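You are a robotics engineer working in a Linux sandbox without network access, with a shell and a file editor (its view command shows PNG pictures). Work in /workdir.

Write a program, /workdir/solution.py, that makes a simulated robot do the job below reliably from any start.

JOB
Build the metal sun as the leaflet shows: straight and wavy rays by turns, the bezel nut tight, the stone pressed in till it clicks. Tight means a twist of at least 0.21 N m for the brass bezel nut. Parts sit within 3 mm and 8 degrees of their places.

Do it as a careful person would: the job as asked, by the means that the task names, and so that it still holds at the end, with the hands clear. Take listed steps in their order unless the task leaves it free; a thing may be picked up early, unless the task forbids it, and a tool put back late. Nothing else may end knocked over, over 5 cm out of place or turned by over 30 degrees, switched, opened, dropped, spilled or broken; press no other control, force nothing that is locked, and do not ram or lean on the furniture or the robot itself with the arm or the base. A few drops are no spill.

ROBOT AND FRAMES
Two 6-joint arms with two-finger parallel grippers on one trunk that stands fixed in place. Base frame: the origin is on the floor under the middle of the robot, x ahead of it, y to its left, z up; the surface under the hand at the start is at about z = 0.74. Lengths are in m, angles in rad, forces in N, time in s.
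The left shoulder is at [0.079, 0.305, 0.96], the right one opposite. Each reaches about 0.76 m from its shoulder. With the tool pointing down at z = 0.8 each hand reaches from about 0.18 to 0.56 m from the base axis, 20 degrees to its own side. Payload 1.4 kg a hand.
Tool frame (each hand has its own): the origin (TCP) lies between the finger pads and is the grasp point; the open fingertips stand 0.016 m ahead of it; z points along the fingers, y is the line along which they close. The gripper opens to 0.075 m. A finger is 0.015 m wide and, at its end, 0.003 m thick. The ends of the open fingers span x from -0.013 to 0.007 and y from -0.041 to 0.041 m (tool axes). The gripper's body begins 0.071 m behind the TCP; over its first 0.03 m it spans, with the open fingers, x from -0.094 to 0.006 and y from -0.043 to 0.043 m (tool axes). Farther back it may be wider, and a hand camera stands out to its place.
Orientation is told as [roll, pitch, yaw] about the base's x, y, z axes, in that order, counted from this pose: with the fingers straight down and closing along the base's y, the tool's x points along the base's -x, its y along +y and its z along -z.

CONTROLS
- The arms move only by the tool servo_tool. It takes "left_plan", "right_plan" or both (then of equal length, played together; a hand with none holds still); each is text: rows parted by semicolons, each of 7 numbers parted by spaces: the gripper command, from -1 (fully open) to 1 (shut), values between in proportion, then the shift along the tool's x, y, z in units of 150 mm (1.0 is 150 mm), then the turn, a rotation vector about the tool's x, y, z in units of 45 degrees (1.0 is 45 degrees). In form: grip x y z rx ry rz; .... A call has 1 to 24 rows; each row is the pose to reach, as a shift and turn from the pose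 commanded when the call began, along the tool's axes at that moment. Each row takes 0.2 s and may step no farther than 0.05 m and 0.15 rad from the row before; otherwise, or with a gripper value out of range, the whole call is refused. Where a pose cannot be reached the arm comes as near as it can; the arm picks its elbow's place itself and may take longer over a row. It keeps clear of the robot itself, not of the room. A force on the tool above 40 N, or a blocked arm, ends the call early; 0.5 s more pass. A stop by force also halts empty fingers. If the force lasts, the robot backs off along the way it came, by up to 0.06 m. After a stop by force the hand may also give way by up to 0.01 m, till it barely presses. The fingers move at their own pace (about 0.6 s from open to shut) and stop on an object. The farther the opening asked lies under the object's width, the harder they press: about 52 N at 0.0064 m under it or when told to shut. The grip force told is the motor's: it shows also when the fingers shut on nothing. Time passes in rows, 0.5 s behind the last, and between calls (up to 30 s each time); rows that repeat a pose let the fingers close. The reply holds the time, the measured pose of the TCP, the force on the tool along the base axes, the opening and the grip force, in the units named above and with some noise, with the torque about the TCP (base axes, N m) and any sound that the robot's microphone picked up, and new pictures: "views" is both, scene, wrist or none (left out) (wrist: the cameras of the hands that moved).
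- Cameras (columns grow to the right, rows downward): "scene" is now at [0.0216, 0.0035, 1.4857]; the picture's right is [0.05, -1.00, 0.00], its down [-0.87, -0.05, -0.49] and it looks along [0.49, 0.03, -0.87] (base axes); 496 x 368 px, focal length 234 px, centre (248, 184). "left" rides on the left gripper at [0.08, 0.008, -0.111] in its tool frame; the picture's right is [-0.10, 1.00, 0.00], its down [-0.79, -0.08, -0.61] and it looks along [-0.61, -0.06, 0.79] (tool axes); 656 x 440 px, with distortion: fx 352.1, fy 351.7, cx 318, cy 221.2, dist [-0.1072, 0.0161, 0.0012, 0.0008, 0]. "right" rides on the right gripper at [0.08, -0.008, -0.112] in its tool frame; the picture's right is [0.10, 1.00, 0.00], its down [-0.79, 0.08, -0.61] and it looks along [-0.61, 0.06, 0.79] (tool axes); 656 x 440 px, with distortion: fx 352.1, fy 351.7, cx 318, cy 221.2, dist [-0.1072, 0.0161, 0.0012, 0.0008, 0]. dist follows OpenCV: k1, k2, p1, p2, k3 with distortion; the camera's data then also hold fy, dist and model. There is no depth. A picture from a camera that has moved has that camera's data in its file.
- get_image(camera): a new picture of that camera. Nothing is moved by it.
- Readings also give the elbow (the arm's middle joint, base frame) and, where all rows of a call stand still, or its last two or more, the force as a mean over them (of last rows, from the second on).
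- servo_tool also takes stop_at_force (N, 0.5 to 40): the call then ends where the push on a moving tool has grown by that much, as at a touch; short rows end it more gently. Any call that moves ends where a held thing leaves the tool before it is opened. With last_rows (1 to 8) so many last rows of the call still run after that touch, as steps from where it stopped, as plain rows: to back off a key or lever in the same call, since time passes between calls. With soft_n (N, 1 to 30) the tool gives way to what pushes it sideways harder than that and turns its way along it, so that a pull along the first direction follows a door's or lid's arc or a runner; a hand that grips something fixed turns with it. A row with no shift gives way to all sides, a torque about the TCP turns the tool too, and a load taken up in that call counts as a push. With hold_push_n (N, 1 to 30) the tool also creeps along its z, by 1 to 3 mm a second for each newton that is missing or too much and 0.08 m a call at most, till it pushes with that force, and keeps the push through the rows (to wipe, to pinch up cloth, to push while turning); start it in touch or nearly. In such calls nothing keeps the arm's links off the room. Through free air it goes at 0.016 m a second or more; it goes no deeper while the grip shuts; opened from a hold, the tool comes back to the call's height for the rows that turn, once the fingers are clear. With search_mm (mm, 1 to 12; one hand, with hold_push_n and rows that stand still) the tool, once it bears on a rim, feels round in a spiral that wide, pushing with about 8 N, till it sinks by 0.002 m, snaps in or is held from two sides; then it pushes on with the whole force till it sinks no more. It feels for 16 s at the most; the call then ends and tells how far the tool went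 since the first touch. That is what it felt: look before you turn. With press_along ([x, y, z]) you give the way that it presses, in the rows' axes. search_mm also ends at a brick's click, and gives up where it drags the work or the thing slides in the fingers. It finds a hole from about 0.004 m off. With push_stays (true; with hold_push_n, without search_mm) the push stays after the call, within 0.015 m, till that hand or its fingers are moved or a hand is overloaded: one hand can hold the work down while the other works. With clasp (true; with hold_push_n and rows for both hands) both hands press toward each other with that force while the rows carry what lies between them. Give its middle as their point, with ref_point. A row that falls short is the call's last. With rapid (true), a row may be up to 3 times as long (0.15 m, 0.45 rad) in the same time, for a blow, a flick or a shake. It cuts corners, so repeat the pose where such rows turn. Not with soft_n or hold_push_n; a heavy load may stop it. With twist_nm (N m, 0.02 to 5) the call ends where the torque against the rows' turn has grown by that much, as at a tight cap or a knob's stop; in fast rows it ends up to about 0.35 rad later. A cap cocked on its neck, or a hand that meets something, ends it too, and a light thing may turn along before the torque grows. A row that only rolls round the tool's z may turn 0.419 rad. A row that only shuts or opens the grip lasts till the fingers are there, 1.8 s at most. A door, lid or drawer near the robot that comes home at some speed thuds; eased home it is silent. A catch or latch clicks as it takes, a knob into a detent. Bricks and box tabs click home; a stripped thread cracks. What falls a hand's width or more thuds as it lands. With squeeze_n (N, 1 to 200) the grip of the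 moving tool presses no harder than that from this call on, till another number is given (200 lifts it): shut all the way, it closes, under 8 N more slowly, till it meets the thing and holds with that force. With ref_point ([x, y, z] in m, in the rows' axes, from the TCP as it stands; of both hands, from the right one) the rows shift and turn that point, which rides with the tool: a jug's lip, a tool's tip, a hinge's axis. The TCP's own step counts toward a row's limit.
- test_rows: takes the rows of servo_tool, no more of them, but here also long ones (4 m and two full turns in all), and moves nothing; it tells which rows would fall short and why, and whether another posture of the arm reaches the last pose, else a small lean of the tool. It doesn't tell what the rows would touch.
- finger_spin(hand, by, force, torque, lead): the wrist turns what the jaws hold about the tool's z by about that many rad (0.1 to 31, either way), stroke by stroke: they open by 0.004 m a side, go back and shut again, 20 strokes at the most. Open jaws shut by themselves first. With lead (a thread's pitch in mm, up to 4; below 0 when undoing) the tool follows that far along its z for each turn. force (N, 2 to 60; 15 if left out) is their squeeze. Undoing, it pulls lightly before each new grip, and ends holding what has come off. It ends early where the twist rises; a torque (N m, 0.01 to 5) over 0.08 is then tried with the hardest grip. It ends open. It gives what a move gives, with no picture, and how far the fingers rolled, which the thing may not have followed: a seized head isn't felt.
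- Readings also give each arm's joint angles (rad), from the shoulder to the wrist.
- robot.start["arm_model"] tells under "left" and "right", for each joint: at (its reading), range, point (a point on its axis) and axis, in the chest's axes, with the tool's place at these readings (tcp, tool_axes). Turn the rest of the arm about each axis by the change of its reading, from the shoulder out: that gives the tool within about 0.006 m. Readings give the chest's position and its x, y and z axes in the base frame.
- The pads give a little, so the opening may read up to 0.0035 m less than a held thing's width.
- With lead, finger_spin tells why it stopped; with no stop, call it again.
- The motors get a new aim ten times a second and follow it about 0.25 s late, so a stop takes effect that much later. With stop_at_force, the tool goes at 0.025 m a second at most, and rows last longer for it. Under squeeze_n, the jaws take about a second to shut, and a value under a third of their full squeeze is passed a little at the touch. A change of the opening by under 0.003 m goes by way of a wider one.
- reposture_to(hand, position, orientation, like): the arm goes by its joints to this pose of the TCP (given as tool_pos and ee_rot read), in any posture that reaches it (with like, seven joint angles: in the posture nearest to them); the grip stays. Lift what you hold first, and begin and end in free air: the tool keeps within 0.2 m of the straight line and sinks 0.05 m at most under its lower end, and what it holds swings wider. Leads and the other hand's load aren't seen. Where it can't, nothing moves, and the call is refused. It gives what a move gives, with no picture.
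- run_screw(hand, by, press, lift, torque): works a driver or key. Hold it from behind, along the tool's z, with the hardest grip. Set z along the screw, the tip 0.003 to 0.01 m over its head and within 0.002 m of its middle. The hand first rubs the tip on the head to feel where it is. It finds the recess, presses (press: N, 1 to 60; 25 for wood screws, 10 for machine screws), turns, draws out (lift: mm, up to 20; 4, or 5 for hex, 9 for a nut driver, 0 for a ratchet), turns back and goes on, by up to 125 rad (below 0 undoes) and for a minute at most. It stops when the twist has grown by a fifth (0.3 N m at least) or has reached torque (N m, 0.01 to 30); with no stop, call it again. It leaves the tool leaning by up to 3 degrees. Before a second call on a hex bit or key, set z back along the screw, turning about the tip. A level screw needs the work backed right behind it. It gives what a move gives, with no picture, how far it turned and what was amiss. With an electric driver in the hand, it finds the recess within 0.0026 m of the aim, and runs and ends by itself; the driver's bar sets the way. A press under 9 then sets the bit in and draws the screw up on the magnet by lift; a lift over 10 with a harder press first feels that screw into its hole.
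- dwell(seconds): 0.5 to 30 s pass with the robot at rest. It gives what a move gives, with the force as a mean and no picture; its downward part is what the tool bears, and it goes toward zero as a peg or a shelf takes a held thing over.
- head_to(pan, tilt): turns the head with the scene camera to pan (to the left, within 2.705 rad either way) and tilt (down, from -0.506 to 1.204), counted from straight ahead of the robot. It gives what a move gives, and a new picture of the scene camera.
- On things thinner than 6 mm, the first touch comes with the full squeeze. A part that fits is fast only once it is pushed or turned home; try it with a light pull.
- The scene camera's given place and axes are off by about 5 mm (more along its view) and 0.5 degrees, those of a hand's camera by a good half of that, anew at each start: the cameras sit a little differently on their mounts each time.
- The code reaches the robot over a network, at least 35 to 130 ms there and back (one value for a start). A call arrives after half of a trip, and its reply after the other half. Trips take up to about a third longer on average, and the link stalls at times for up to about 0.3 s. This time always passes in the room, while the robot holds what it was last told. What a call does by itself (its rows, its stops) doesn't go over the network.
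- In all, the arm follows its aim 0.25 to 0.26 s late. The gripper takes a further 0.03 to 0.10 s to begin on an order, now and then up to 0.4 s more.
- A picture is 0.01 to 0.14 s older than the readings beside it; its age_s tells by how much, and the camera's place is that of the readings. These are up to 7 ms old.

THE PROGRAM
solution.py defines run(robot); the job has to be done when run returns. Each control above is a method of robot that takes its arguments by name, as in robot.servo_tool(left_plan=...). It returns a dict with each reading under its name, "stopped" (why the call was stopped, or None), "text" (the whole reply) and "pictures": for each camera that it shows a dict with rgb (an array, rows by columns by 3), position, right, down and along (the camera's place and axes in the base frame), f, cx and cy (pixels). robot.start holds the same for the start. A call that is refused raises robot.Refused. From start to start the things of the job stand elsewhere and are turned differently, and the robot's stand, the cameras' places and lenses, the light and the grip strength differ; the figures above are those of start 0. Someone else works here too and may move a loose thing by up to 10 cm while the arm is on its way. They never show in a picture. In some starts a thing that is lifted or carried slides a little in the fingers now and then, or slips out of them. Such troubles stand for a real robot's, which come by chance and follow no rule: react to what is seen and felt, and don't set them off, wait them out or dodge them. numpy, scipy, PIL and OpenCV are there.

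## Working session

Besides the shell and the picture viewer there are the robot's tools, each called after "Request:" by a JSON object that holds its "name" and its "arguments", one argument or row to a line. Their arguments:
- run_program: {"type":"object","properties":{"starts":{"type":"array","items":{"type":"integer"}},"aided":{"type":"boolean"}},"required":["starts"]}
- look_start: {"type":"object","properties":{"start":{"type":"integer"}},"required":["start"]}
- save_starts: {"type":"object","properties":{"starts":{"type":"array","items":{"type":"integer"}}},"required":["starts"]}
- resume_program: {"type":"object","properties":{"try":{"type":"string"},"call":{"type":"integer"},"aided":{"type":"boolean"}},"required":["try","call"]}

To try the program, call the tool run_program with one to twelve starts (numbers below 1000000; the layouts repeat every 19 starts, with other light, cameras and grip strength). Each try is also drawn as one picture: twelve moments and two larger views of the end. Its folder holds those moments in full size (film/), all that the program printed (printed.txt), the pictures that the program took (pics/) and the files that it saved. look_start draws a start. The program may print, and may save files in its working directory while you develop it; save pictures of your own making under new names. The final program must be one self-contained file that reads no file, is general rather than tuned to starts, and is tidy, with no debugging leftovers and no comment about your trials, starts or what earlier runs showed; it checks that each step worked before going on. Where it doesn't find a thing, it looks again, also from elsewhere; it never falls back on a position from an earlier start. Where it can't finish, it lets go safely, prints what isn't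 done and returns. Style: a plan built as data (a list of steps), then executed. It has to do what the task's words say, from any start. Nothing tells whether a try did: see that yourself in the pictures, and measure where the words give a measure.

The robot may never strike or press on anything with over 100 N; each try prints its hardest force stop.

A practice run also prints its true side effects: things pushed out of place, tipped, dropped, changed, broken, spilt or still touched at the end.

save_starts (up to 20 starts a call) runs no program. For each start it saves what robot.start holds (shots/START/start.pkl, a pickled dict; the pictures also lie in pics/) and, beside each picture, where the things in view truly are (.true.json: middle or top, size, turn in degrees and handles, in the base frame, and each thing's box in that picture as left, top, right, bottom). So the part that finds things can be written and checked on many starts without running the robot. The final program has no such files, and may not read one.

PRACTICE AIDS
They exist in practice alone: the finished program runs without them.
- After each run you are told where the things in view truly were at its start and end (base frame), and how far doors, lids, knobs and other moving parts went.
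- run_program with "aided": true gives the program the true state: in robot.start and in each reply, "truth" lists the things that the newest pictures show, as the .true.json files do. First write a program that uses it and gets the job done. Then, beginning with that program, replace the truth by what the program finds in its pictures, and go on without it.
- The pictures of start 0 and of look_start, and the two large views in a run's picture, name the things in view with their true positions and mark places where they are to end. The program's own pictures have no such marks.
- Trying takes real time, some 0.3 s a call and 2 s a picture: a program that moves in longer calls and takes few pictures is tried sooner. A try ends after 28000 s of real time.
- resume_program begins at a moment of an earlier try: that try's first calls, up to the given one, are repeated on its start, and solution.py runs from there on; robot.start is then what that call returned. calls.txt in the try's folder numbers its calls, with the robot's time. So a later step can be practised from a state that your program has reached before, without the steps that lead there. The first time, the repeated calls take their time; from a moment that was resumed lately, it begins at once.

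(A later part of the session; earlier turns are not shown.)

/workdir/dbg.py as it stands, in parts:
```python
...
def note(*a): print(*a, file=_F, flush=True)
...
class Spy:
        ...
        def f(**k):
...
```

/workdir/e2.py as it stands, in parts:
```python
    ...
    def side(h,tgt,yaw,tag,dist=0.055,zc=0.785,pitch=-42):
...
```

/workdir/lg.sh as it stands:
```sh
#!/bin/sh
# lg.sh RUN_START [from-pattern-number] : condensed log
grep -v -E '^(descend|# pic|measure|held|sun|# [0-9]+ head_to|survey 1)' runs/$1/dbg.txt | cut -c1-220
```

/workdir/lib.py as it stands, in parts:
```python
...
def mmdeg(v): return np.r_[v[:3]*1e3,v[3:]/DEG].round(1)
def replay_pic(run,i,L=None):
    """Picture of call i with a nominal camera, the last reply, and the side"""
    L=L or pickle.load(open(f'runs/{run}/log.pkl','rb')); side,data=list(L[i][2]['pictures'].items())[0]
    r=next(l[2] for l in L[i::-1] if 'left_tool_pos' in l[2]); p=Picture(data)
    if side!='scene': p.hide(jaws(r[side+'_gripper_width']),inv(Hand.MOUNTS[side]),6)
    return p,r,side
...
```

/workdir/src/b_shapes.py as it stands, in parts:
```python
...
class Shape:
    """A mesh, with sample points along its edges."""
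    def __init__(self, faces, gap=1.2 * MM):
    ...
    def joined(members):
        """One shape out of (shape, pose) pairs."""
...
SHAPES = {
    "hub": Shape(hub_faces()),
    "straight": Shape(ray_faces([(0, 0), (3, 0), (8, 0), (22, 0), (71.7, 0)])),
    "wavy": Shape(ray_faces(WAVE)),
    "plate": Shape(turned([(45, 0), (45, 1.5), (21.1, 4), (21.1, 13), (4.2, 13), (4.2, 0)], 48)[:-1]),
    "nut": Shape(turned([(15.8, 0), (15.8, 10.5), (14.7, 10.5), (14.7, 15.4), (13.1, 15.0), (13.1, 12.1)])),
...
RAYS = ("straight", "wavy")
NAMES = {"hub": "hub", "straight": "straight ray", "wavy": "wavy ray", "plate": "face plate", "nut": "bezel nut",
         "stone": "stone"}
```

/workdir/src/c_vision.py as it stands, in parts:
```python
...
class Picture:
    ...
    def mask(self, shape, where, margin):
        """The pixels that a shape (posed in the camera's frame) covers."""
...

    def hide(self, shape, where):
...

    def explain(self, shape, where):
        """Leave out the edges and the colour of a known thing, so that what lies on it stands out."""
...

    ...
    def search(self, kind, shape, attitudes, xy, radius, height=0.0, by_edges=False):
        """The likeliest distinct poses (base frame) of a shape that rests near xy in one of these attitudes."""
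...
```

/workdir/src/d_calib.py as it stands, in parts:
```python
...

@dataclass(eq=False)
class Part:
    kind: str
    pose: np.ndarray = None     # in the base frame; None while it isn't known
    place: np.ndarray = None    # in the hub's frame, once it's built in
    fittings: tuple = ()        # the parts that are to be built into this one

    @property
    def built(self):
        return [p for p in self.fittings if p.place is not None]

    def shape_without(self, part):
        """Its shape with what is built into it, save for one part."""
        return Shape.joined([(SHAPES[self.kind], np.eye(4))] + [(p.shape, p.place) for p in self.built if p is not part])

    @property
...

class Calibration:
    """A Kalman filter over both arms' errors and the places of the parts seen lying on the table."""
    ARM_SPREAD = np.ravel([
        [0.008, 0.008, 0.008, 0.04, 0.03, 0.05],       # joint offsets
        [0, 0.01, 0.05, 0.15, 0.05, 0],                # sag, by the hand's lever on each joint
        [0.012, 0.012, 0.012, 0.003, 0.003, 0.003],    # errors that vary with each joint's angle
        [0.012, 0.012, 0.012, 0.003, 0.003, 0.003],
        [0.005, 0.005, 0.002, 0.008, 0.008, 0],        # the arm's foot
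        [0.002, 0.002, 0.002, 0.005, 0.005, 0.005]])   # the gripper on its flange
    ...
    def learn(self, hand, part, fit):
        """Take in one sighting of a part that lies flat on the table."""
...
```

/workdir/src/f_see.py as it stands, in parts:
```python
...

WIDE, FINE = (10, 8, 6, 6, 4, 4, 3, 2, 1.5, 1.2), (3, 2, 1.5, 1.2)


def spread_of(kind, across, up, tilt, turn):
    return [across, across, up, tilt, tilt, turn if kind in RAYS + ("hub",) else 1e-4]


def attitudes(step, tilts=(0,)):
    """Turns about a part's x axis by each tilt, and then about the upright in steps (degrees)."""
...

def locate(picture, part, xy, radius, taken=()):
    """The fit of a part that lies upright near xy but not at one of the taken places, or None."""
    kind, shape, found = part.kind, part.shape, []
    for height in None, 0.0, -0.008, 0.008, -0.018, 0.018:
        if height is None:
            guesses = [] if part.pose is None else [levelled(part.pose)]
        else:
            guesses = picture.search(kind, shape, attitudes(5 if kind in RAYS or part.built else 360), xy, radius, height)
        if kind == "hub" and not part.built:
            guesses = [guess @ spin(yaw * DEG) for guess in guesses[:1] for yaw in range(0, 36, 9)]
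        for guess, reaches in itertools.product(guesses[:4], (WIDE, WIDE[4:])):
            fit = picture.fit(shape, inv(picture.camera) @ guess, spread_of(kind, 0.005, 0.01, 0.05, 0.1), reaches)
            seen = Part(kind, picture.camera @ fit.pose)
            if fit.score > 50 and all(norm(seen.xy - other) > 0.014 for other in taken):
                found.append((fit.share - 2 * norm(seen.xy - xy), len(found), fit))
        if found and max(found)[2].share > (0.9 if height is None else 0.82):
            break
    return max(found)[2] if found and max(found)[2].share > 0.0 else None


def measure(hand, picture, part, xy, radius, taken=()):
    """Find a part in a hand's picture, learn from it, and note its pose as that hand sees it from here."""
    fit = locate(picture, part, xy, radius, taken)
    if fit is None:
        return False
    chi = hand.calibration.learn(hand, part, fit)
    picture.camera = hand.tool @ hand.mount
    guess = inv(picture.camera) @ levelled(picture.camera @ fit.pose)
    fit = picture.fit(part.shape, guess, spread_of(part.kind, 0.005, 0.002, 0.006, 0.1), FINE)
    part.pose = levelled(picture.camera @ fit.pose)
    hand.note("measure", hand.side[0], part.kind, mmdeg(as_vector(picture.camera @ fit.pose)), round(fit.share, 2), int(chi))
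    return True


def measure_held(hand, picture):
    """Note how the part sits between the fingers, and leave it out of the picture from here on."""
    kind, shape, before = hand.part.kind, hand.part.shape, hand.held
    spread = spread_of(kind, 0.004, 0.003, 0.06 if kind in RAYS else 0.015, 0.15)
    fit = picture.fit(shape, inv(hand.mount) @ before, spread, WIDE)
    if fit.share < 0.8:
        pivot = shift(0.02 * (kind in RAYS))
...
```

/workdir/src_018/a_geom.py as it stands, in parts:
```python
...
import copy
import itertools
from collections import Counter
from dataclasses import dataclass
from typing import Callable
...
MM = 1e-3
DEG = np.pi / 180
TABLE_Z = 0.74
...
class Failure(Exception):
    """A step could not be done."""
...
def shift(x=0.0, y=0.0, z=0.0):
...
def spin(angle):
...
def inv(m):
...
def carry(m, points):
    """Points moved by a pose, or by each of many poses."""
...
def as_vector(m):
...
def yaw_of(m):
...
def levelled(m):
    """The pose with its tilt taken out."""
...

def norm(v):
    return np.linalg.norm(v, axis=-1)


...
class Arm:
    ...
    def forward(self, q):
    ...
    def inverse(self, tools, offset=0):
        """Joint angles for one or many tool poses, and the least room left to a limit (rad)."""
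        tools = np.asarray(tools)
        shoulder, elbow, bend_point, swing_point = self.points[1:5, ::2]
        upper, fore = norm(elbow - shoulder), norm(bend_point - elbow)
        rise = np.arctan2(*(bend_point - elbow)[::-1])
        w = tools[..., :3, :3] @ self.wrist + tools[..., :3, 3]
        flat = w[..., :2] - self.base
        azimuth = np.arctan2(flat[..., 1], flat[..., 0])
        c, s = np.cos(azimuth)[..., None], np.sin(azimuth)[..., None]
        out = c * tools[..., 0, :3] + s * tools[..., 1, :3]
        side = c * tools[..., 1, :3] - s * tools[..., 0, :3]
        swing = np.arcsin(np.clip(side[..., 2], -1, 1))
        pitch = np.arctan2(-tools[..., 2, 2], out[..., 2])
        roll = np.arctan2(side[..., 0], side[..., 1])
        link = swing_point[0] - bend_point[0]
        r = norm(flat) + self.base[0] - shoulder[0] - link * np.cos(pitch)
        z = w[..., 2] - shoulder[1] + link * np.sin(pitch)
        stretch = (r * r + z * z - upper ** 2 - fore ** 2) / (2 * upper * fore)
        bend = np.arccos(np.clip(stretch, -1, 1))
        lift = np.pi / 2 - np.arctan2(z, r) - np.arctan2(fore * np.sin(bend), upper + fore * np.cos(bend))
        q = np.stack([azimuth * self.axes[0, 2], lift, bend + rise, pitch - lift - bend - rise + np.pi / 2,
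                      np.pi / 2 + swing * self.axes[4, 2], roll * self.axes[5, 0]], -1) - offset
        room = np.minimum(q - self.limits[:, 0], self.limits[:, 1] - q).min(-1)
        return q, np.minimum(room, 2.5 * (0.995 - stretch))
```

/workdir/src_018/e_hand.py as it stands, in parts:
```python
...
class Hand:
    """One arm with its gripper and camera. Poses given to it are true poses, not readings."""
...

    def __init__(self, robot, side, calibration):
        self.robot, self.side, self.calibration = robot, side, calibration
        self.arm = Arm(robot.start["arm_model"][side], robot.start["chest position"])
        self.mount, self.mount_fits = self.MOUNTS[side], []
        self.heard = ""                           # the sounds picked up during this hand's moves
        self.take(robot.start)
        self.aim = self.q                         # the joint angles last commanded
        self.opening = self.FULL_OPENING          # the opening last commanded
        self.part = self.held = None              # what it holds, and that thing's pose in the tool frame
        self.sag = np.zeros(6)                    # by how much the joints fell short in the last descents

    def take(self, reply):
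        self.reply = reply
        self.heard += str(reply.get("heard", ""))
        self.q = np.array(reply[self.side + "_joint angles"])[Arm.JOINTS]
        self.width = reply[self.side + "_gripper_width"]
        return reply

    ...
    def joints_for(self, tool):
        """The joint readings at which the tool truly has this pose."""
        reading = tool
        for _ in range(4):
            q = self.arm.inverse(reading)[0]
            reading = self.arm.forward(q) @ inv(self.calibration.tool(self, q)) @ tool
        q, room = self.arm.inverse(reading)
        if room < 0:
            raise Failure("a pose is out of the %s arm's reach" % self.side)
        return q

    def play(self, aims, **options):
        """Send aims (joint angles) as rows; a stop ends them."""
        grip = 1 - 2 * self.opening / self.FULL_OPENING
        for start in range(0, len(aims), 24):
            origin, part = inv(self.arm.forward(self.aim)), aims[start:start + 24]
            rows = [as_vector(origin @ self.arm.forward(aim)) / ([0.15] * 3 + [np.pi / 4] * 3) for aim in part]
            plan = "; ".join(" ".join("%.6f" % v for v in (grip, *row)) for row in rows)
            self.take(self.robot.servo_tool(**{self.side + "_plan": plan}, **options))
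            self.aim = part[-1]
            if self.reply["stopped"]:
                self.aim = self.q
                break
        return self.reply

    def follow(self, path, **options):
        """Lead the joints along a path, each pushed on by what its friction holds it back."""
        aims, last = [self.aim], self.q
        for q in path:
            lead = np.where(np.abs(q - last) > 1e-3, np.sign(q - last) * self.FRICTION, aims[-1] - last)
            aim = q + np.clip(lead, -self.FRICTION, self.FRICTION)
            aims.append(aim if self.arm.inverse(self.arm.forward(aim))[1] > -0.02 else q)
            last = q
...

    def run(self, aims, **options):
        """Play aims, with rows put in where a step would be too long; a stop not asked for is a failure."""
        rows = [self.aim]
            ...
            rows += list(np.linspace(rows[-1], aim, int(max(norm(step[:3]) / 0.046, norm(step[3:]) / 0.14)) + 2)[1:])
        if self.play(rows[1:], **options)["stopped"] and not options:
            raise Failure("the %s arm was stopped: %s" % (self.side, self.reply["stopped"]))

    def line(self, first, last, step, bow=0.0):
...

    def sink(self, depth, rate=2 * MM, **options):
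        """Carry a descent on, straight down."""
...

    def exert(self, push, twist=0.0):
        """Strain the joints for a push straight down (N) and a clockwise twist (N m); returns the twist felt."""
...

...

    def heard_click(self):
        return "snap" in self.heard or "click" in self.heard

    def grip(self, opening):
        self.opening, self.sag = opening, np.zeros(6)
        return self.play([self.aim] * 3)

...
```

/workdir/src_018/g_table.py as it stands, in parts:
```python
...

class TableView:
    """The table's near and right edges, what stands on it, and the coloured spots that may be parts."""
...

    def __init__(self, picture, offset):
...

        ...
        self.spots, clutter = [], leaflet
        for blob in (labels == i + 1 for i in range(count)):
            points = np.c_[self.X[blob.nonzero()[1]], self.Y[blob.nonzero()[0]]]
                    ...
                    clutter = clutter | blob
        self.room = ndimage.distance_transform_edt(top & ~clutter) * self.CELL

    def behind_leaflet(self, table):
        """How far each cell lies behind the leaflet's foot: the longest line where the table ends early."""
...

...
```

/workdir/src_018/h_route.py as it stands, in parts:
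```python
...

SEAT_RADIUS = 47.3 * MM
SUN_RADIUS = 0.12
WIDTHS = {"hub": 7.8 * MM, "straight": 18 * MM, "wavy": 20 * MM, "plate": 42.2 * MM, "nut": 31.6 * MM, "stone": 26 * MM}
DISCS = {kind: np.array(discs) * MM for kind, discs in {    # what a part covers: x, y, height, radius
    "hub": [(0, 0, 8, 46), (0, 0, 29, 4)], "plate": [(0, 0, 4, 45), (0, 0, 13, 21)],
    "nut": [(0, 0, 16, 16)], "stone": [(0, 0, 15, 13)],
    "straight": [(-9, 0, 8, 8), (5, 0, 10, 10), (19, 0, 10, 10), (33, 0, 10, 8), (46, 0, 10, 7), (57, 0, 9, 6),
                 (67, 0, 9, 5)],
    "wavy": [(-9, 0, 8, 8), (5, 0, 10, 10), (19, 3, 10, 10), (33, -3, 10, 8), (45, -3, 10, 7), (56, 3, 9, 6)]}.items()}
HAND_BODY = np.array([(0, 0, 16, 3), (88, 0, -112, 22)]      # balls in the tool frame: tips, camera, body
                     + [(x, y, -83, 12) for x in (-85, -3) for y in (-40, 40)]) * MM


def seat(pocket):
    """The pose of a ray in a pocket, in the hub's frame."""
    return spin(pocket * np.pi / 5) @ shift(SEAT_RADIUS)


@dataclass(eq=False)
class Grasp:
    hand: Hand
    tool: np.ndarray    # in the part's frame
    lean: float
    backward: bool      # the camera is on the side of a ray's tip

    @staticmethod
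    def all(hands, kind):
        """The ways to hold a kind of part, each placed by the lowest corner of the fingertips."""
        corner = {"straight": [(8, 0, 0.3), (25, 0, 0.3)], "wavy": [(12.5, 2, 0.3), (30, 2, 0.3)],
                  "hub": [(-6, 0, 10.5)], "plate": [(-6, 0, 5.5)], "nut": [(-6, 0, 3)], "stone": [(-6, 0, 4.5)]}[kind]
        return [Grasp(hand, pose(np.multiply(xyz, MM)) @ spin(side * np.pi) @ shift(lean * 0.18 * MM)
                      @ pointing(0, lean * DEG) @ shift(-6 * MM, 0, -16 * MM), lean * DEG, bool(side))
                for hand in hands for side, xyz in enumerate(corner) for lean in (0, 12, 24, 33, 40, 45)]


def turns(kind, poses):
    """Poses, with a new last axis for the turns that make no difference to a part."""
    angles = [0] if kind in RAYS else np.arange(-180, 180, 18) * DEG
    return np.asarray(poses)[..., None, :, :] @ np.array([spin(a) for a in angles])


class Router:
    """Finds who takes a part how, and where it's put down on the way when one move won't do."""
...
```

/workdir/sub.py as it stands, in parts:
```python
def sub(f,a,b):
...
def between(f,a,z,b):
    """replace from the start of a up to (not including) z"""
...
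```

```bash
cd /workdir && sh lg.sh 018_start2 | tail -22; echo; grep -v -E '^(descend|# pic)' runs/018_start9/dbg.txt | sed -n '/screw the bezel/,/TROUBLE/p' | tail -22 | cut -c1-200; cat runs/018_start2/printed.txt
```

```text
sits straight [-0.2 -0.5 -0.6 -0.2  0.1  1. ] 0.95
sits wavy [-0.2 -0.2 -0.6  0.1 -0.3  1.7] 0.84
sits straight [-0.2 -0.  -0.6  0.7 -0.6  1.9] 0.95
sits wavy [ 0.  -0.4 -0.3 -0.4  0.3  0.1] 0.91
sits straight [-0.1 -0.  -0.4 -0.5  1.1  0. ] 0.99
sits wavy [ 0.1 -0.1 -1.2 -0.4 -0.1  1. ] 0.95
sits straight [-0.3 -0.7  0.9 -1.4 -0.2  1.7] 0.97
sits wavy [-0.7  0.  -0.5 -0.4 -0.1  1.4] 0.97
===== look the finished sun over 672
sits plate [-0.   0.   0.1 -0.4 -1.2 -0. ] 0.49
sits nut [-0.  -0.  -1.2 -0.8  0.2 -0. ] 0.85
sits stone [ 0.1 -0.3 -0.6  0.1  0.3 -0. ] 0.96
sits straight [-0.2  0.4 -0.5  1.6 -0.3  1.3] 1.0
sits wavy [-0.5 -0.  -0.2  1.1  0.1  2. ] 0.91
sits straight [-0.4 -0.5 -0.5 -0.3 -0.   1.1] 0.93
sits wavy [-0.4 -0.3 -0.7  0.1 -0.5  2. ] 0.86
sits straight [-0.4 -0.  -0.6  0.8 -0.7  1.8] 0.92
sits wavy [ 0.  -0.4 -0.3 -0.6  0.3  0.2] 0.93
sits straight [-0.1 -0.1 -0.4 -0.6  1.3 -0. ] 0.98
sits wavy [ 0.1 -0.2 -1.3 -0.5  0.1  0.8] 0.95
sits straight [-0.3 -0.7  1.  -1.3 -0.1  1.7] 0.97
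sits wavy [-0.6 -0.  -0.6 -0.5 -0.1  1.6] 1.0

sun [-0.1 -0.1 -0.2  0.  -0.  -0.1] 0.85 3628
sits nut [ 0.  -0.   2.7  0.3  0.4  0. ] 0.7
sun [ 0.1  0.5 -0.  -0.  -0.   0. ] 0.84 3653
sits nut [ 0.  -0.   2.2  0.5  0.3  0. ] 0.65
sun [ 0.1 -0.2  0.3 -0.  -0.   0. ] 0.85 3664
sits nut [ 0.  -0.   1.7  0.4  0.2  0. ] 0.66
sun [ 0.3 -0.2  0.1 -0.   0.   0. ] 0.84 3653
sits nut [ 0.  -0.   1.   0.8  0.8  0. ] 0.66
sun [-0.6  0.3 -0.3  0.   0.1 -0. ] 0.84 3637
sits nut [ 0.  -0.   0.4  0.7  0.7  0. ] 0.73
TWIST [-0.01 -0.   -0.03 -0.01 -0.01 -0.    0.01  0.01  0.04  0.01  0.01  0.02  0.04 -0.02 -0.01 -0.02  0.04 -0.01] [0.05 0.05 0.07 0.03 0.07 0.03 0.08 0.07 0.07 0.04] 0.182
sun [ 0.1 -0.4  0.3 -0.1 -0.  -0.1] 0.81 3433
sits nut [-0.   0.  -0.   0.5  0.4  0. ] 0.66
TWIST [-0.04  0.01  0.02 -0.   -0.    0.04  0.12  0.13  0.22  0.26  0.28  0.36  0.18  0.1   0.1   0.13  0.07  0.07] [0.05 0.05 0.07 0.03 0.07 0.03 0.08 0.07 0.07 0.04] -0.096
===== set the stone on the bezel 604
# 606 head_to None {}
survey 2 [0.5 9.8] []
measure r stone [ 439.5 -222.2  739.3    0.    -0.1 -162.1] 0.92 0
take r stone 0  0.0246
held stone [ 0.2  0.6  0.1 -0.1 -0.  -0. ] 0.75 111
sun [-2.8 -2.3 -2.2  0.2  0.8 -9. ] 0.4 896
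TROUBLE the sun isn't where it was
Trouble (put a straight ray into pocket 5): the straight ray doesn't go into its place.
The sun is built: the nut is tightened with 0.34 N m, and the stone has clicked.
```

```bash
cd /workdir && grep -v -E '^(descend|sits (straight|wavy))' runs/018_start2/dbg.txt | sed -n '/set the stone/,$p' | cut -c1-200; python - <<'E'
import pickle
L=pickle.load(open('/workdir/runs/018_start2/log.pkl','rb'))
for i in range(664,672):
    print(i,L[i][0],{k:(v if len(str(v))<200 else str(v)[:100]) for k,v in L[i][1].items()}); 
print(L[668][2]['text'])
for i in (660,665,671,len(L)-1,len(L)-2,len(L)-3):
    print(i,[(t['centre'],t['foot_top_z'],t['tilt']) for t in L[i][2].get('truth',[]) if 'stone' in t['name']])
E
```

```text
===== set the stone on the bezel 627
# 629 head_to None {}
survey 2 [ 15.  -14.4] []
# pic 631
measure r stone [ 460.5 -296.8  738.1    0.     0.    -0.1] 0.97 5
take r stone 0  0.0244
# pic 641
measure r stone [ 392.4   -1.4  740.4    0.    -0.1 -162.2] 0.93 0
# pic 646
measure l stone [ 392.8   -2.7  739.8    0.1    0.  -162.2] 0.89 1
take l stone 0  0.0244
# pic 653
held stone [-0.4 -0.   0.5 -0.2  0.5  0. ] 0.99 144
sun [-2.4 -0.4 -0.   0.1  1.4 -3.6] 0.7 2332
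MISS [   1.5    0.3   14.6    3.3    0.5 -176.2]
# pic 657
held stone [ 0.5  0.1 -0.6 -0.2  0.1  0. ] 0.79 103
sun [-1.3 -1.1 -0.4 -0.1 -0.1 -0.2] 0.69 2369
MISS [   1.     0.8    7.6   -0.1    0.4 -176.3]
# pic 661
held stone [-0.8 -0.2  0.9 -0.1  0.4 -0. ] 0.96 141
sun [-1.1  1.3 -0.3  1.3 -1.2  0.3] 0.74 2635
MISS [   2.5    0.4    8.9   -1.5   -1.5 -176.8]
# pic 665
held stone [ 0.2 -0.1 -0.2 -0.1  0.2 -0. ] 0.97 157
sun [-0.1  0.1  0.5  0.  -0.1 -0. ] 0.73 2594
MISS [   0.3    0.7    8.3    0.4    0.4 -177. ]
# 666 servo_tool None {'heard': 'snap'}
# 668 servo_tool None {'heard': 'pop'}
# pic 672
sun [ 1.8  0.8 -0.  -0.3  0.7  0.2] 0.72 2475
sits plate [-0.   0.   0.1 -0.5 -1.1 -0. ] 0.49
sits nut [-0.  -0.  -1.4 -0.7  0.1 -0. ] 0.88
sits stone [ 0.1 -0.3 -0.7  0.1  0.3  0. ] 0.98
===== look the finished sun over 672
# 674 head_to None {}
survey 1 [ 15.  -14.4] []
# pic 676
sun [-1.3 -1.   0.2 -0.1 -0.  -0.4] 0.87 3694
sits plate [-0.   0.   0.1 -0.4 -1.2 -0. ] 0.49
sits nut [-0.  -0.  -1.2 -0.8  0.2 -0. ] 0.85
sits stone [ 0.1 -0.3 -0.6  0.1  0.3 -0. ] 0.96
664 servo_tool {'left_plan': '1.000000 -0.001163 0.032217 -0.176263 -0.010144 -0.051184 0.009052; 1.000000 -0.001163 0.032217 -0.1'}
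665 get_image {'camera': 'left'}
666 servo_tool {'left_plan': '1.000000 -0.000603 0.000248 0.012148 -0.000012 0.000013 0.000009; 1.000000 -0.001176 0.000435 0.0242'}
667 servo_tool {'left_plan': '1.000000 -0.008313 -0.031796 0.033446 0.029141 -0.012937 -0.001849; 1.000000 -0.016474 -0.064115 0.0'}
668 servo_tool {'left_plan': '1.000000 0.001602 0.033993 -0.050805 -0.030618 0.004399 -0.006236; 1.000000 0.003771 0.066848 -0.102'}
669 servo_tool {'left_plan': '0.056000 0.000000 0.000000 0.000000 0.000000 0.000000 0.000000; 0.056000 0.000000 0.000000 0.000000 0.000000 0.000000 0.000000; 0.056000 0.000000 0.000000 0.000000 0.000000 0.000000 0.000000'}
670 servo_tool {'left_plan': '0.056000 -0.004940 0.012025 -0.094309 -0.012441 -0.006238 -0.000193; 0.056000 -0.002899 0.009572 -0.'}
671 servo_tool {'left_plan': '-1.000000 0.004855 -0.016277 0.033404 0.020898 0.006712 -0.089156; -1.000000 0.008544 -0.033010 0.06'}
clock: 1517.4
left_tool_pos: [0.3869, 0.3808, 0.793]
left_ee_rot: [-0.03, 0.04, -0.983]
left_force: [-1.1, 0.9, 1.1]
left_mean force: [-0.28, 0.39, 0.22]
left_moment: [0.02, -0.04, 0.02]
left_gripper_width: 0.0244
left_gripper_force: 58.6
left_joint angles: [-0.115, 0.571, 0.0, 1.881, 0.735, 1.592, -1.096]
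left_elbow: [0.2222, 0.319, 1.1821]
right_tool_pos: [0.167, -0.4264, 0.9502]
right_ee_rot: [-0.005, 0.03, -0.894]
right_force: [-0.1, 0.6, -0.9]
right_mean force: [0.03, 0.18, -0.33]
right_moment: [-0.04, -0.01, 0.01]
right_gripper_width: 0.0355
right_gripper_force: 0.1
right_joint angles: [-0.871, -0.206, 0.0, 2.133, 1.244, 1.576, 0.023]
right_elbow: [0.0379, -0.2741, 1.2179]
left joints allow a turn about the tool's z of: [0.873, -3.316]
chest position: [-0.0, -0.0001, 0.9602]
chest axes: [[1.0, 0.0, 0.0], [0.0, 1.0, 0.0], [0.0, 0.0, 1.0]]
head pan, tilt: [-0.002, 1.051]
heard: pop
660 [([0.391, 0.381, 0.79], [0.782, 0.798], 1)]
665 [([0.391, 0.379, 0.789], [0.781, 0.797], 1)]
671 [([0.391, 0.379, 0.781], [0.773, 0.789], 0)]
677 [([0.391, 0.379, 0.781], [0.773, 0.789], 0)]
676 [([0.391, 0.379, 0.781], [0.773, 0.789], 0)]
675 [([0.391, 0.379, 0.781], [0.773, 0.789], 0)]
```

```bash
cd /workdir && cat > /tmp/ed1.py <<'E'
from sub import *
# ---- geometry
sub('a_geom.py','''def norm(v):''','''def tilt_of(m):
    return np.arccos(np.clip(m[2, 2], -1, 1))


def norm(v):''')
sub('a_geom.py','bend = np.arccos(np.clip(stretch, -1, 1))','bend = np.arccos(np.clip(stretch, -1, 0.995))')

# ---- shapes: what the parts cover
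s=open('/workdir/src/b_shapes.py').read()
s+='''WIDTHS = {"hub": 7.8 * MM, "straight": 18 * MM, "wavy": 20 * MM, "plate": 42.2 * MM, "nut": 31.6 * MM, "stone": 26 * MM}
DISCS = {kind: np.array(discs) * MM for kind, discs in {    # what a part covers: x, y, height, radius
    "hub": [(0, 0, 8, 46), (0, 0, 29, 4)], "plate": [(0, 0, 4, 45), (0, 0, 13, 21)],
    "nut": [(0, 0, 16, 16)], "stone": [(0, 0, 15, 13)],
    "straight": [(-9, 0, 8, 8), (5, 0, 10, 10), (19, 0, 10, 10), (33, 0, 10, 8), (46, 0, 10, 7), (57, 0, 9, 6),
                 (67, 0, 9, 5)],
    "wavy": [(-9, 0, 8, 8), (5, 0, 10, 10), (19, 3, 10, 10), (33, -3, 10, 8), (45, -3, 10, 7), (56, 3, 9, 6)]}.items()}


# ---------------------------------------------------------------- the parts and their places in the sun

SUN_RADIUS = 0.12
PLACES = {"plate": shift(z=7.7 * MM), "nut": shift(z=20.7 * MM), "stone": shift(z=33 * MM)}
THREAD, PITCH = 7 * MM, 1.25 * MM    # how far the nut runs down the stud, in all and in one turn


@dataclass(eq=False)
class Part:
    kind: str
    pose: np.ndarray = None     # in the base frame; None while it isn't known
    place: np.ndarray = None    # in the hub's frame, once it's built in
    fittings: tuple = ()        # the parts that are to be built into this one
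    astray: bool = False        # it lies askew, upside down or on other parts
    last: np.ndarray = None     # where it was when it went missing

    @property
    def built(self):
        return [p for p in self.fittings if p.place is not None]

    def shape_without(self, part):
        """Its shape with what is built into it, save for one part."""
        members = [(p.shape, p.place) for p in self.built if p is not part]
        return Shape.joined([(SHAPES[self.kind], np.eye(4))] + members)

    @property
    def shape(self):
        return self.shape_without(None) if self.built else SHAPES[self.kind]

    @property
    def xy(self):
        """The middle of the part."""
        return carry(self.pose, [0.025 * (self.kind in RAYS), 0, 0])[:2]

    @property
    def discs(self):
        """What it covers: rows of x, y, top and radius."""
        discs = DISCS[self.kind]
        top, foot = (carry(self.pose, discs[:, :3] * [1, 1, z]) for z in (1, 0))
        rise = discs[:, 3] * np.sin(tilt_of(self.pose))
        return np.c_[(top + foot)[:, :2] / 2, np.maximum(top, foot)[:, 2] + rise, discs[:, 3]]


def seat(pocket):
    """The pose of a ray in a pocket, in the hub's frame."""
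    return spin(pocket * np.pi / 5) @ shift(47.3 * MM)


def pocket_of(place):
    return round(yaw_of(place) * 5 / np.pi) % 10


def proper_place(kind, place):
    return seat(pocket_of(place)) if kind in RAYS else PLACES[kind]


def sits_well(kind, place):
    """Whether a pose in the hub's frame is a place for this kind of part; the nut may be anywhere on its thread."""
    miss = inv(proper_place(kind, place)) @ place
    turn = norm(as_vector(miss)[3:]) if kind in RAYS else tilt_of(miss)
    return norm(miss[:2, 3]) < 2.6 * MM and miss[2, 3] < 2.2 * MM + THREAD * (kind == "nut") and turn < 6 * DEG
'''
open('/workdir/src/b_shapes.py','w').write(s)
between('d_calib.py','@dataclass(eq=False)\nclass Part:','class Calibration:','')
between('h_route.py','SEAT_RADIUS = 47.3 * MM','HAND_BODY = ','')
between('h_route.py','def seat(pocket):','@dataclass(eq=False)\nclass Grasp','')

# ---- hand
sub('e_hand.py','''    def __init__(self, robot, side, calibration):
        self.robot, self.side, self.calibration = robot, side, calibration''','''    def __init__(self, robot, side, calibration, sounds):
        self.robot, self.side, self.calibration, self.sounds = robot, side, calibration, sounds''')
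sub('e_hand.py','''        self.heard = ""                           # the sounds picked up during this hand's moves
''','')
sub('e_hand.py','''        self.part = self.held = None              # what it holds, and that thing's pose in the tool frame
''','''        self.part = self.held = None              # what it holds, and that thing's pose in the tool frame
        self.gripped = self.grip_width = None     # that pose, and the opening, when the fingers closed
''')
sub('e_hand.py','''        self.heard += str(reply.get("heard", ""))
''','''        self.sounds += re.findall("snap|click|pop", str(reply.get("heard", "")))
''')
sub('a_geom.py','import itertools\n','import itertools\nimport re\n')
sub('e_hand.py','''        if room < 0:
            raise Failure("a pose is out of the %s arm's reach" % self.side)
        return q
''','''        if room < -0.08:
            raise Failure("a pose is out of the %s arm's reach" % self.side)
        return np.clip(q, *self.arm.limits.T)
''')
between('e_hand.py','    def play(self, aims, **options):','    def follow(','''    def play(self, aims, **options):
        """Send aims (joint angles) as rows. A stop that the options don't ask for is a failure, as is a slip."""
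        grip = np.clip(1 - 2 * self.opening / self.FULL_OPENING, -1, 1)
        for start in range(0, len(aims), 24):
            origin, batch = inv(self.arm.forward(self.aim)), aims[start:start + 24]
            rows = [as_vector(origin @ self.arm.forward(aim)) / ([0.15] * 3 + [np.pi / 4] * 3) for aim in batch]
            plan = "; ".join(" ".join("%.6f" % v for v in (grip, *row)) for row in rows)
            try:
                stopped = self.take(self.robot.servo_tool(**{self.side + "_plan": plan}, **options))["stopped"]
            except self.robot.Refused as refusal:
                raise Failure("the %s arm refused a move: %s" % (self.side, refusal))
            self.aim = self.q if stopped else batch[-1]
            if self.part and self.width < 0.6 * self.grip_width:
                raise Failure("the %s has slipped out of the fingers" % NAMES[self.part.kind])
            if stopped and not options:
                raise Failure("the %s arm was %s" % (self.side, stopped))
            if stopped:
                return

''')
sub('e_hand.py','''        """Play aims, with rows put in where a step would be too long; a stop not asked for is a failure."""''','''        """Play aims, with rows put in where a step would be too long."""''')
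sub('e_hand.py','''        if self.play(rows[1:], **options)["stopped"] and not options:
            raise Failure("the %s arm was stopped: %s" % (self.side, self.reply["stopped"]))
''','''        self.play(rows[1:], **options)
''')
between('e_hand.py','    def sink(','    def exert(','''    def sink(self, depth):
        """Carry a descent on, straight down."""
        change, count = self.joints_for(shift(z=-depth) @ self.tool) - self.q, int(abs(depth) / 0.002) + 1
        self.play([self.aim + change * min(i / count, 1) for i in range(1, count + 2)])

''')
between('e_hand.py','    def heard_click(','    def grip(','')
sub('e_hand.py','        return self.play([self.aim] * 3)','        self.play([self.aim] * 3)')

# ---- seeing
between('f_see.py','def locate(',None,'''def locate(picture, part, xy, radius, taken=()):
    """The fit of a part that lies upright near xy but not at one of the taken places, or None."""
    kind, found = part.kind, []
    for height in None, 0.0, -0.008, 0.008, -0.018, 0.018, -0.028, 0.028:
        if height is None:
            guesses = [] if part.pose is None else [levelled(part.pose)]
        else:
            turns = attitudes(5 if kind in RAYS else 360)
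            guesses = picture.search(kind, part.shape, turns, xy, radius + abs(height), height)
        if kind == "hub":
            guesses = [guess @ spin(yaw * DEG) for guess in guesses[:1] for yaw in range(0, 36, 9)]
        for guess, reaches in itertools.product(guesses[:4], (WIDE, WIDE[4:])):
            fit = picture.fit(part.shape, inv(picture.camera) @ guess, spread_of(kind, 0.005, 0.01, 0.05, 0.1), reaches)
            seen = Part(kind, picture.camera @ fit.pose)
            if fit.score > 50 and fit.share > 0.7 and all(norm(seen.xy - other) > 0.014 for other in taken):
                found.append((fit.share - 2 * norm(seen.xy - xy), len(found), fit))
        if found and max(found)[2].share > (0.9 if height is None else 0.82):
            break
    return max(found)[2] if found else None


def measure(hand, picture, part, xy, radius, taken=()):
    """Find a part in a hand's picture, learn from it, and note its pose as that hand sees it from here."""
    fit = locate(picture, part, xy, radius, taken)
    if fit is None:
        return False
    if fit.share > 0.78:
        hand.calibration.learn(hand, part, fit)
    picture.camera = hand.tool @ hand.mount
    guess = inv(picture.camera) @ levelled(picture.camera @ fit.pose)
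    fit = picture.fit(part.shape, guess, spread_of(part.kind, 0.005, 0.002, 0.006, 0.1), FINE)
    part.pose = levelled(picture.camera @ fit.pose)
    Hand.note("measure", hand.side[0], part.kind, mmdeg(as_vector(picture.camera @ fit.pose)), round(fit.share, 2))
    return True


def measure_held(hand, picture):
    """Note how the part sits between the fingers, and leave it out of the picture from here on."""
    kind, shape, camera = hand.part.kind, hand.part.shape, inv(hand.mount)
    firm = picture.fit(shape, camera @ hand.gripped, spread_of(kind, 0.002, 0.0005, 0.005, 0.15), WIDE)
    spread, pivot = spread_of(kind, 0.004, 0.003, 0.06 if kind in RAYS else 0.015, 0.15), shift(0.02)
    guesses = [hand.gripped, hand.held]
    if firm.share < 0.8:
        guesses += [shift(x, 0, z) @ hand.held @ pivot @ spin(angle) @ inv(pivot) for x in (0, -0.006, 0.006)
                    for z in (0, 0.005) for angle in (np.arange(-3, 4) * 0.13 if kind in RAYS else [0])]
    slid = max((picture.fit(shape, camera @ guess, spread, WIDE) for guess in guesses), key=lambda f: f.score)
    fit = slid if slid.score > (1 if kind == "stone" else 1.13) * firm.score else firm
    Hand.note("held", kind, mmdeg(as_vector(inv(hand.gripped) @ hand.mount @ fit.pose)), round(fit.share, 2), int(firm.score), int(slid.score))
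    if fit.share < 0.45:
        raise Failure("the %s isn't seen between the fingers" % NAMES[kind])
    hand.held = hand.mount @ fit.pose
    picture.hide(shape, fit.pose)


def account_for(picture, parts):
    """Leave out of a picture those of these parts that show where they are thought to be."""
    fits = [(p.shape, picture.fit(p.shape, inv(picture.camera) @ p.pose, spread_of(p.kind, 0.003, 0.002, 0.01, 0.03), WIDE))
            for p in parts]
    for shape, fit in fits:
        if fit.share > 0.4:
            picture.explain(shape, fit.pose)


def find_astray(pictures, part, xy, radius, others):
    """(share of its edges found, pose) of a part that two pictures show near xy, lying any way up."""
    kind, shape, found = part.kind, part.shape, [(0, 0, 0, None)]
    step, tilts = (4, [0]) if part.built else LIES[kind]
    spread = np.array(spread_of(kind, 0.006, 0.006, 0.01 if part.built else 0.2, 0.15))
    discs = np.concatenate([[[*xy, TABLE_Z, 1]]] + [p.discs for p in others])
    for first, second in itertools.permutations(pictures):
        for guess in first.search(kind, shape, attitudes(step, tilts), xy, radius, by_edges=True)[:8]:
            towards = first.camera[:3, 3] - guess[:3, 3]
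            starts = [shift(*(towards * rise / towards[2])) @ guess @ spin(yaw * DEG)
                      for rise in (0, 0.008, 0.018) for yaw in (range(0, 36, 9) if kind == "hub" else [0])]
            fit = max((first.fit(shape, inv(first.camera) @ start, spread, WIDE) for start in starts),
                      key=lambda f: f.merit)
            if fit.share < 0.3:
                continue
            cover = np.linalg.inv(0.2 * fit.weight + np.diag(spread ** -2)) + np.diag(np.square([0.0015] * 3 + [0.01] * 3))
            again = second.fit(shape, inv(second.camera) @ first.camera @ fit.pose, cover, WIDE[2:])
            where = second.camera @ again.pose
            corners = carry(where, shape.corners)
            beneath = discs[(norm(corners[:, None, :2] - discs[:, :2]) < discs[:, 3]).any(0), 2].max()
            unsupported = max(TABLE_Z - corners[:, 2].min(), corners[:, 2].min() - beneath, 0)
            belief = np.exp(-(unsupported / 0.014) ** 2)
            found.append((belief * np.sqrt(fit.merit * again.merit), len(found),
                          belief * np.sqrt(fit.share * again.share), where))
    Hand.note("astray?", kind, [(int(f[0]), round(f[2], 2), mmdeg(as_vector(f[3]))[:3].round().tolist(), round(tilt_of(f[3]) / DEG)) for f in sorted(found[1:], key=lambda f: -f[0])[:4]])
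    return max(found)[2:]
''')
sub('f_see.py','''(3, 2, 1.5, 1.2)

''','''(3, 2, 1.5, 1.2)
LIES = {"hub": (30, (0, 15, 30)), "plate": (30, (0, 15, 30)),     # how a part may lie: steps of turn, and tilts
        "nut": (20, range(0, 181, 30)), "stone": (20, range(0, 181, 30)),
        "straight": (5, (0, 90, 165, -165, -90)), "wavy": (5, (0, 90, 170, -170, -90))}

''')

# ---- table
between('g_table.py','@dataclass(eq=False)\nclass Spot:','class TableView:','''@dataclass(eq=False)
class Spot:
    points: np.ndarray
    kinds: list       # what it may be, the likeliest first

    @property
    def xy(self):
        return self.points.mean(0)

    @property
    def size(self):
        return norm(self.points - self.xy).max()


''')
between('g_table.py','        for blob in (labels == i + 1 for i in range(count)):','        self.room = ndimage','''        blue = ratio[..., 2] - ratio[..., 0] > 0.1 * ratio.sum(2)
        for blob in (labels == i + 1 for i in range(count)):
            points = self.cells(blob)
            if len(points) >= 25:
                kinds = self.guess(points, *ratio[blob].mean(0))
                if kinds and points[:, 0].mean() < 0.8:
                    self.spots.append(Spot(points, kinds))
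                    if "stone" not in kinds and (blob & blue).sum() > 15:
                        self.spots.append(Spot(self.cells(blob & blue), ["stone"]))
                else:
                    clutter = clutter | blob
''')
sub('g_table.py','''    def behind_leaflet(self, table):''','''    def cells(self, mask):
        return np.c_[self.X[mask.nonzero()[1]], self.Y[mask.nonzero()[0]]]

    def shows(self, part):
        """Whether spots of the right colour lie where a part is thought to be."""
        points = np.concatenate([np.ones((1, 2))] + [s.points for s in self.spots if part.kind in s.kinds])
        return (cKDTree(points).query(part.discs[:, :2])[0] < 0.016).mean() > 0.6

    def unexplained(self, parts):
        """The spots, or what is left of them, beside these parts."""
        spots = []
        for spot in self.spots:
            discs = np.concatenate([[[1, 1, 0, 0]]] + [p.discs for p in parts if p.kind in spot.kinds])
            left = (norm(spot.points[:, None] - discs[:, :2]) > discs[:, 3] + 0.012).all(1)
            if left.sum() > 15:
                spots.append(Spot(spot.points[left], spot.kinds))
        return spots

    def behind_leaflet(self, table):''')
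E
PYTHONPATH=/workdir:$PYTHONPATH python /tmp/ed1.py && sed -i 's/inv(Hand.MOUNTS\[side\]),6)/inv(Hand.MOUNTS[side]))/' lib.py && echo ok
```

```text
ok
```

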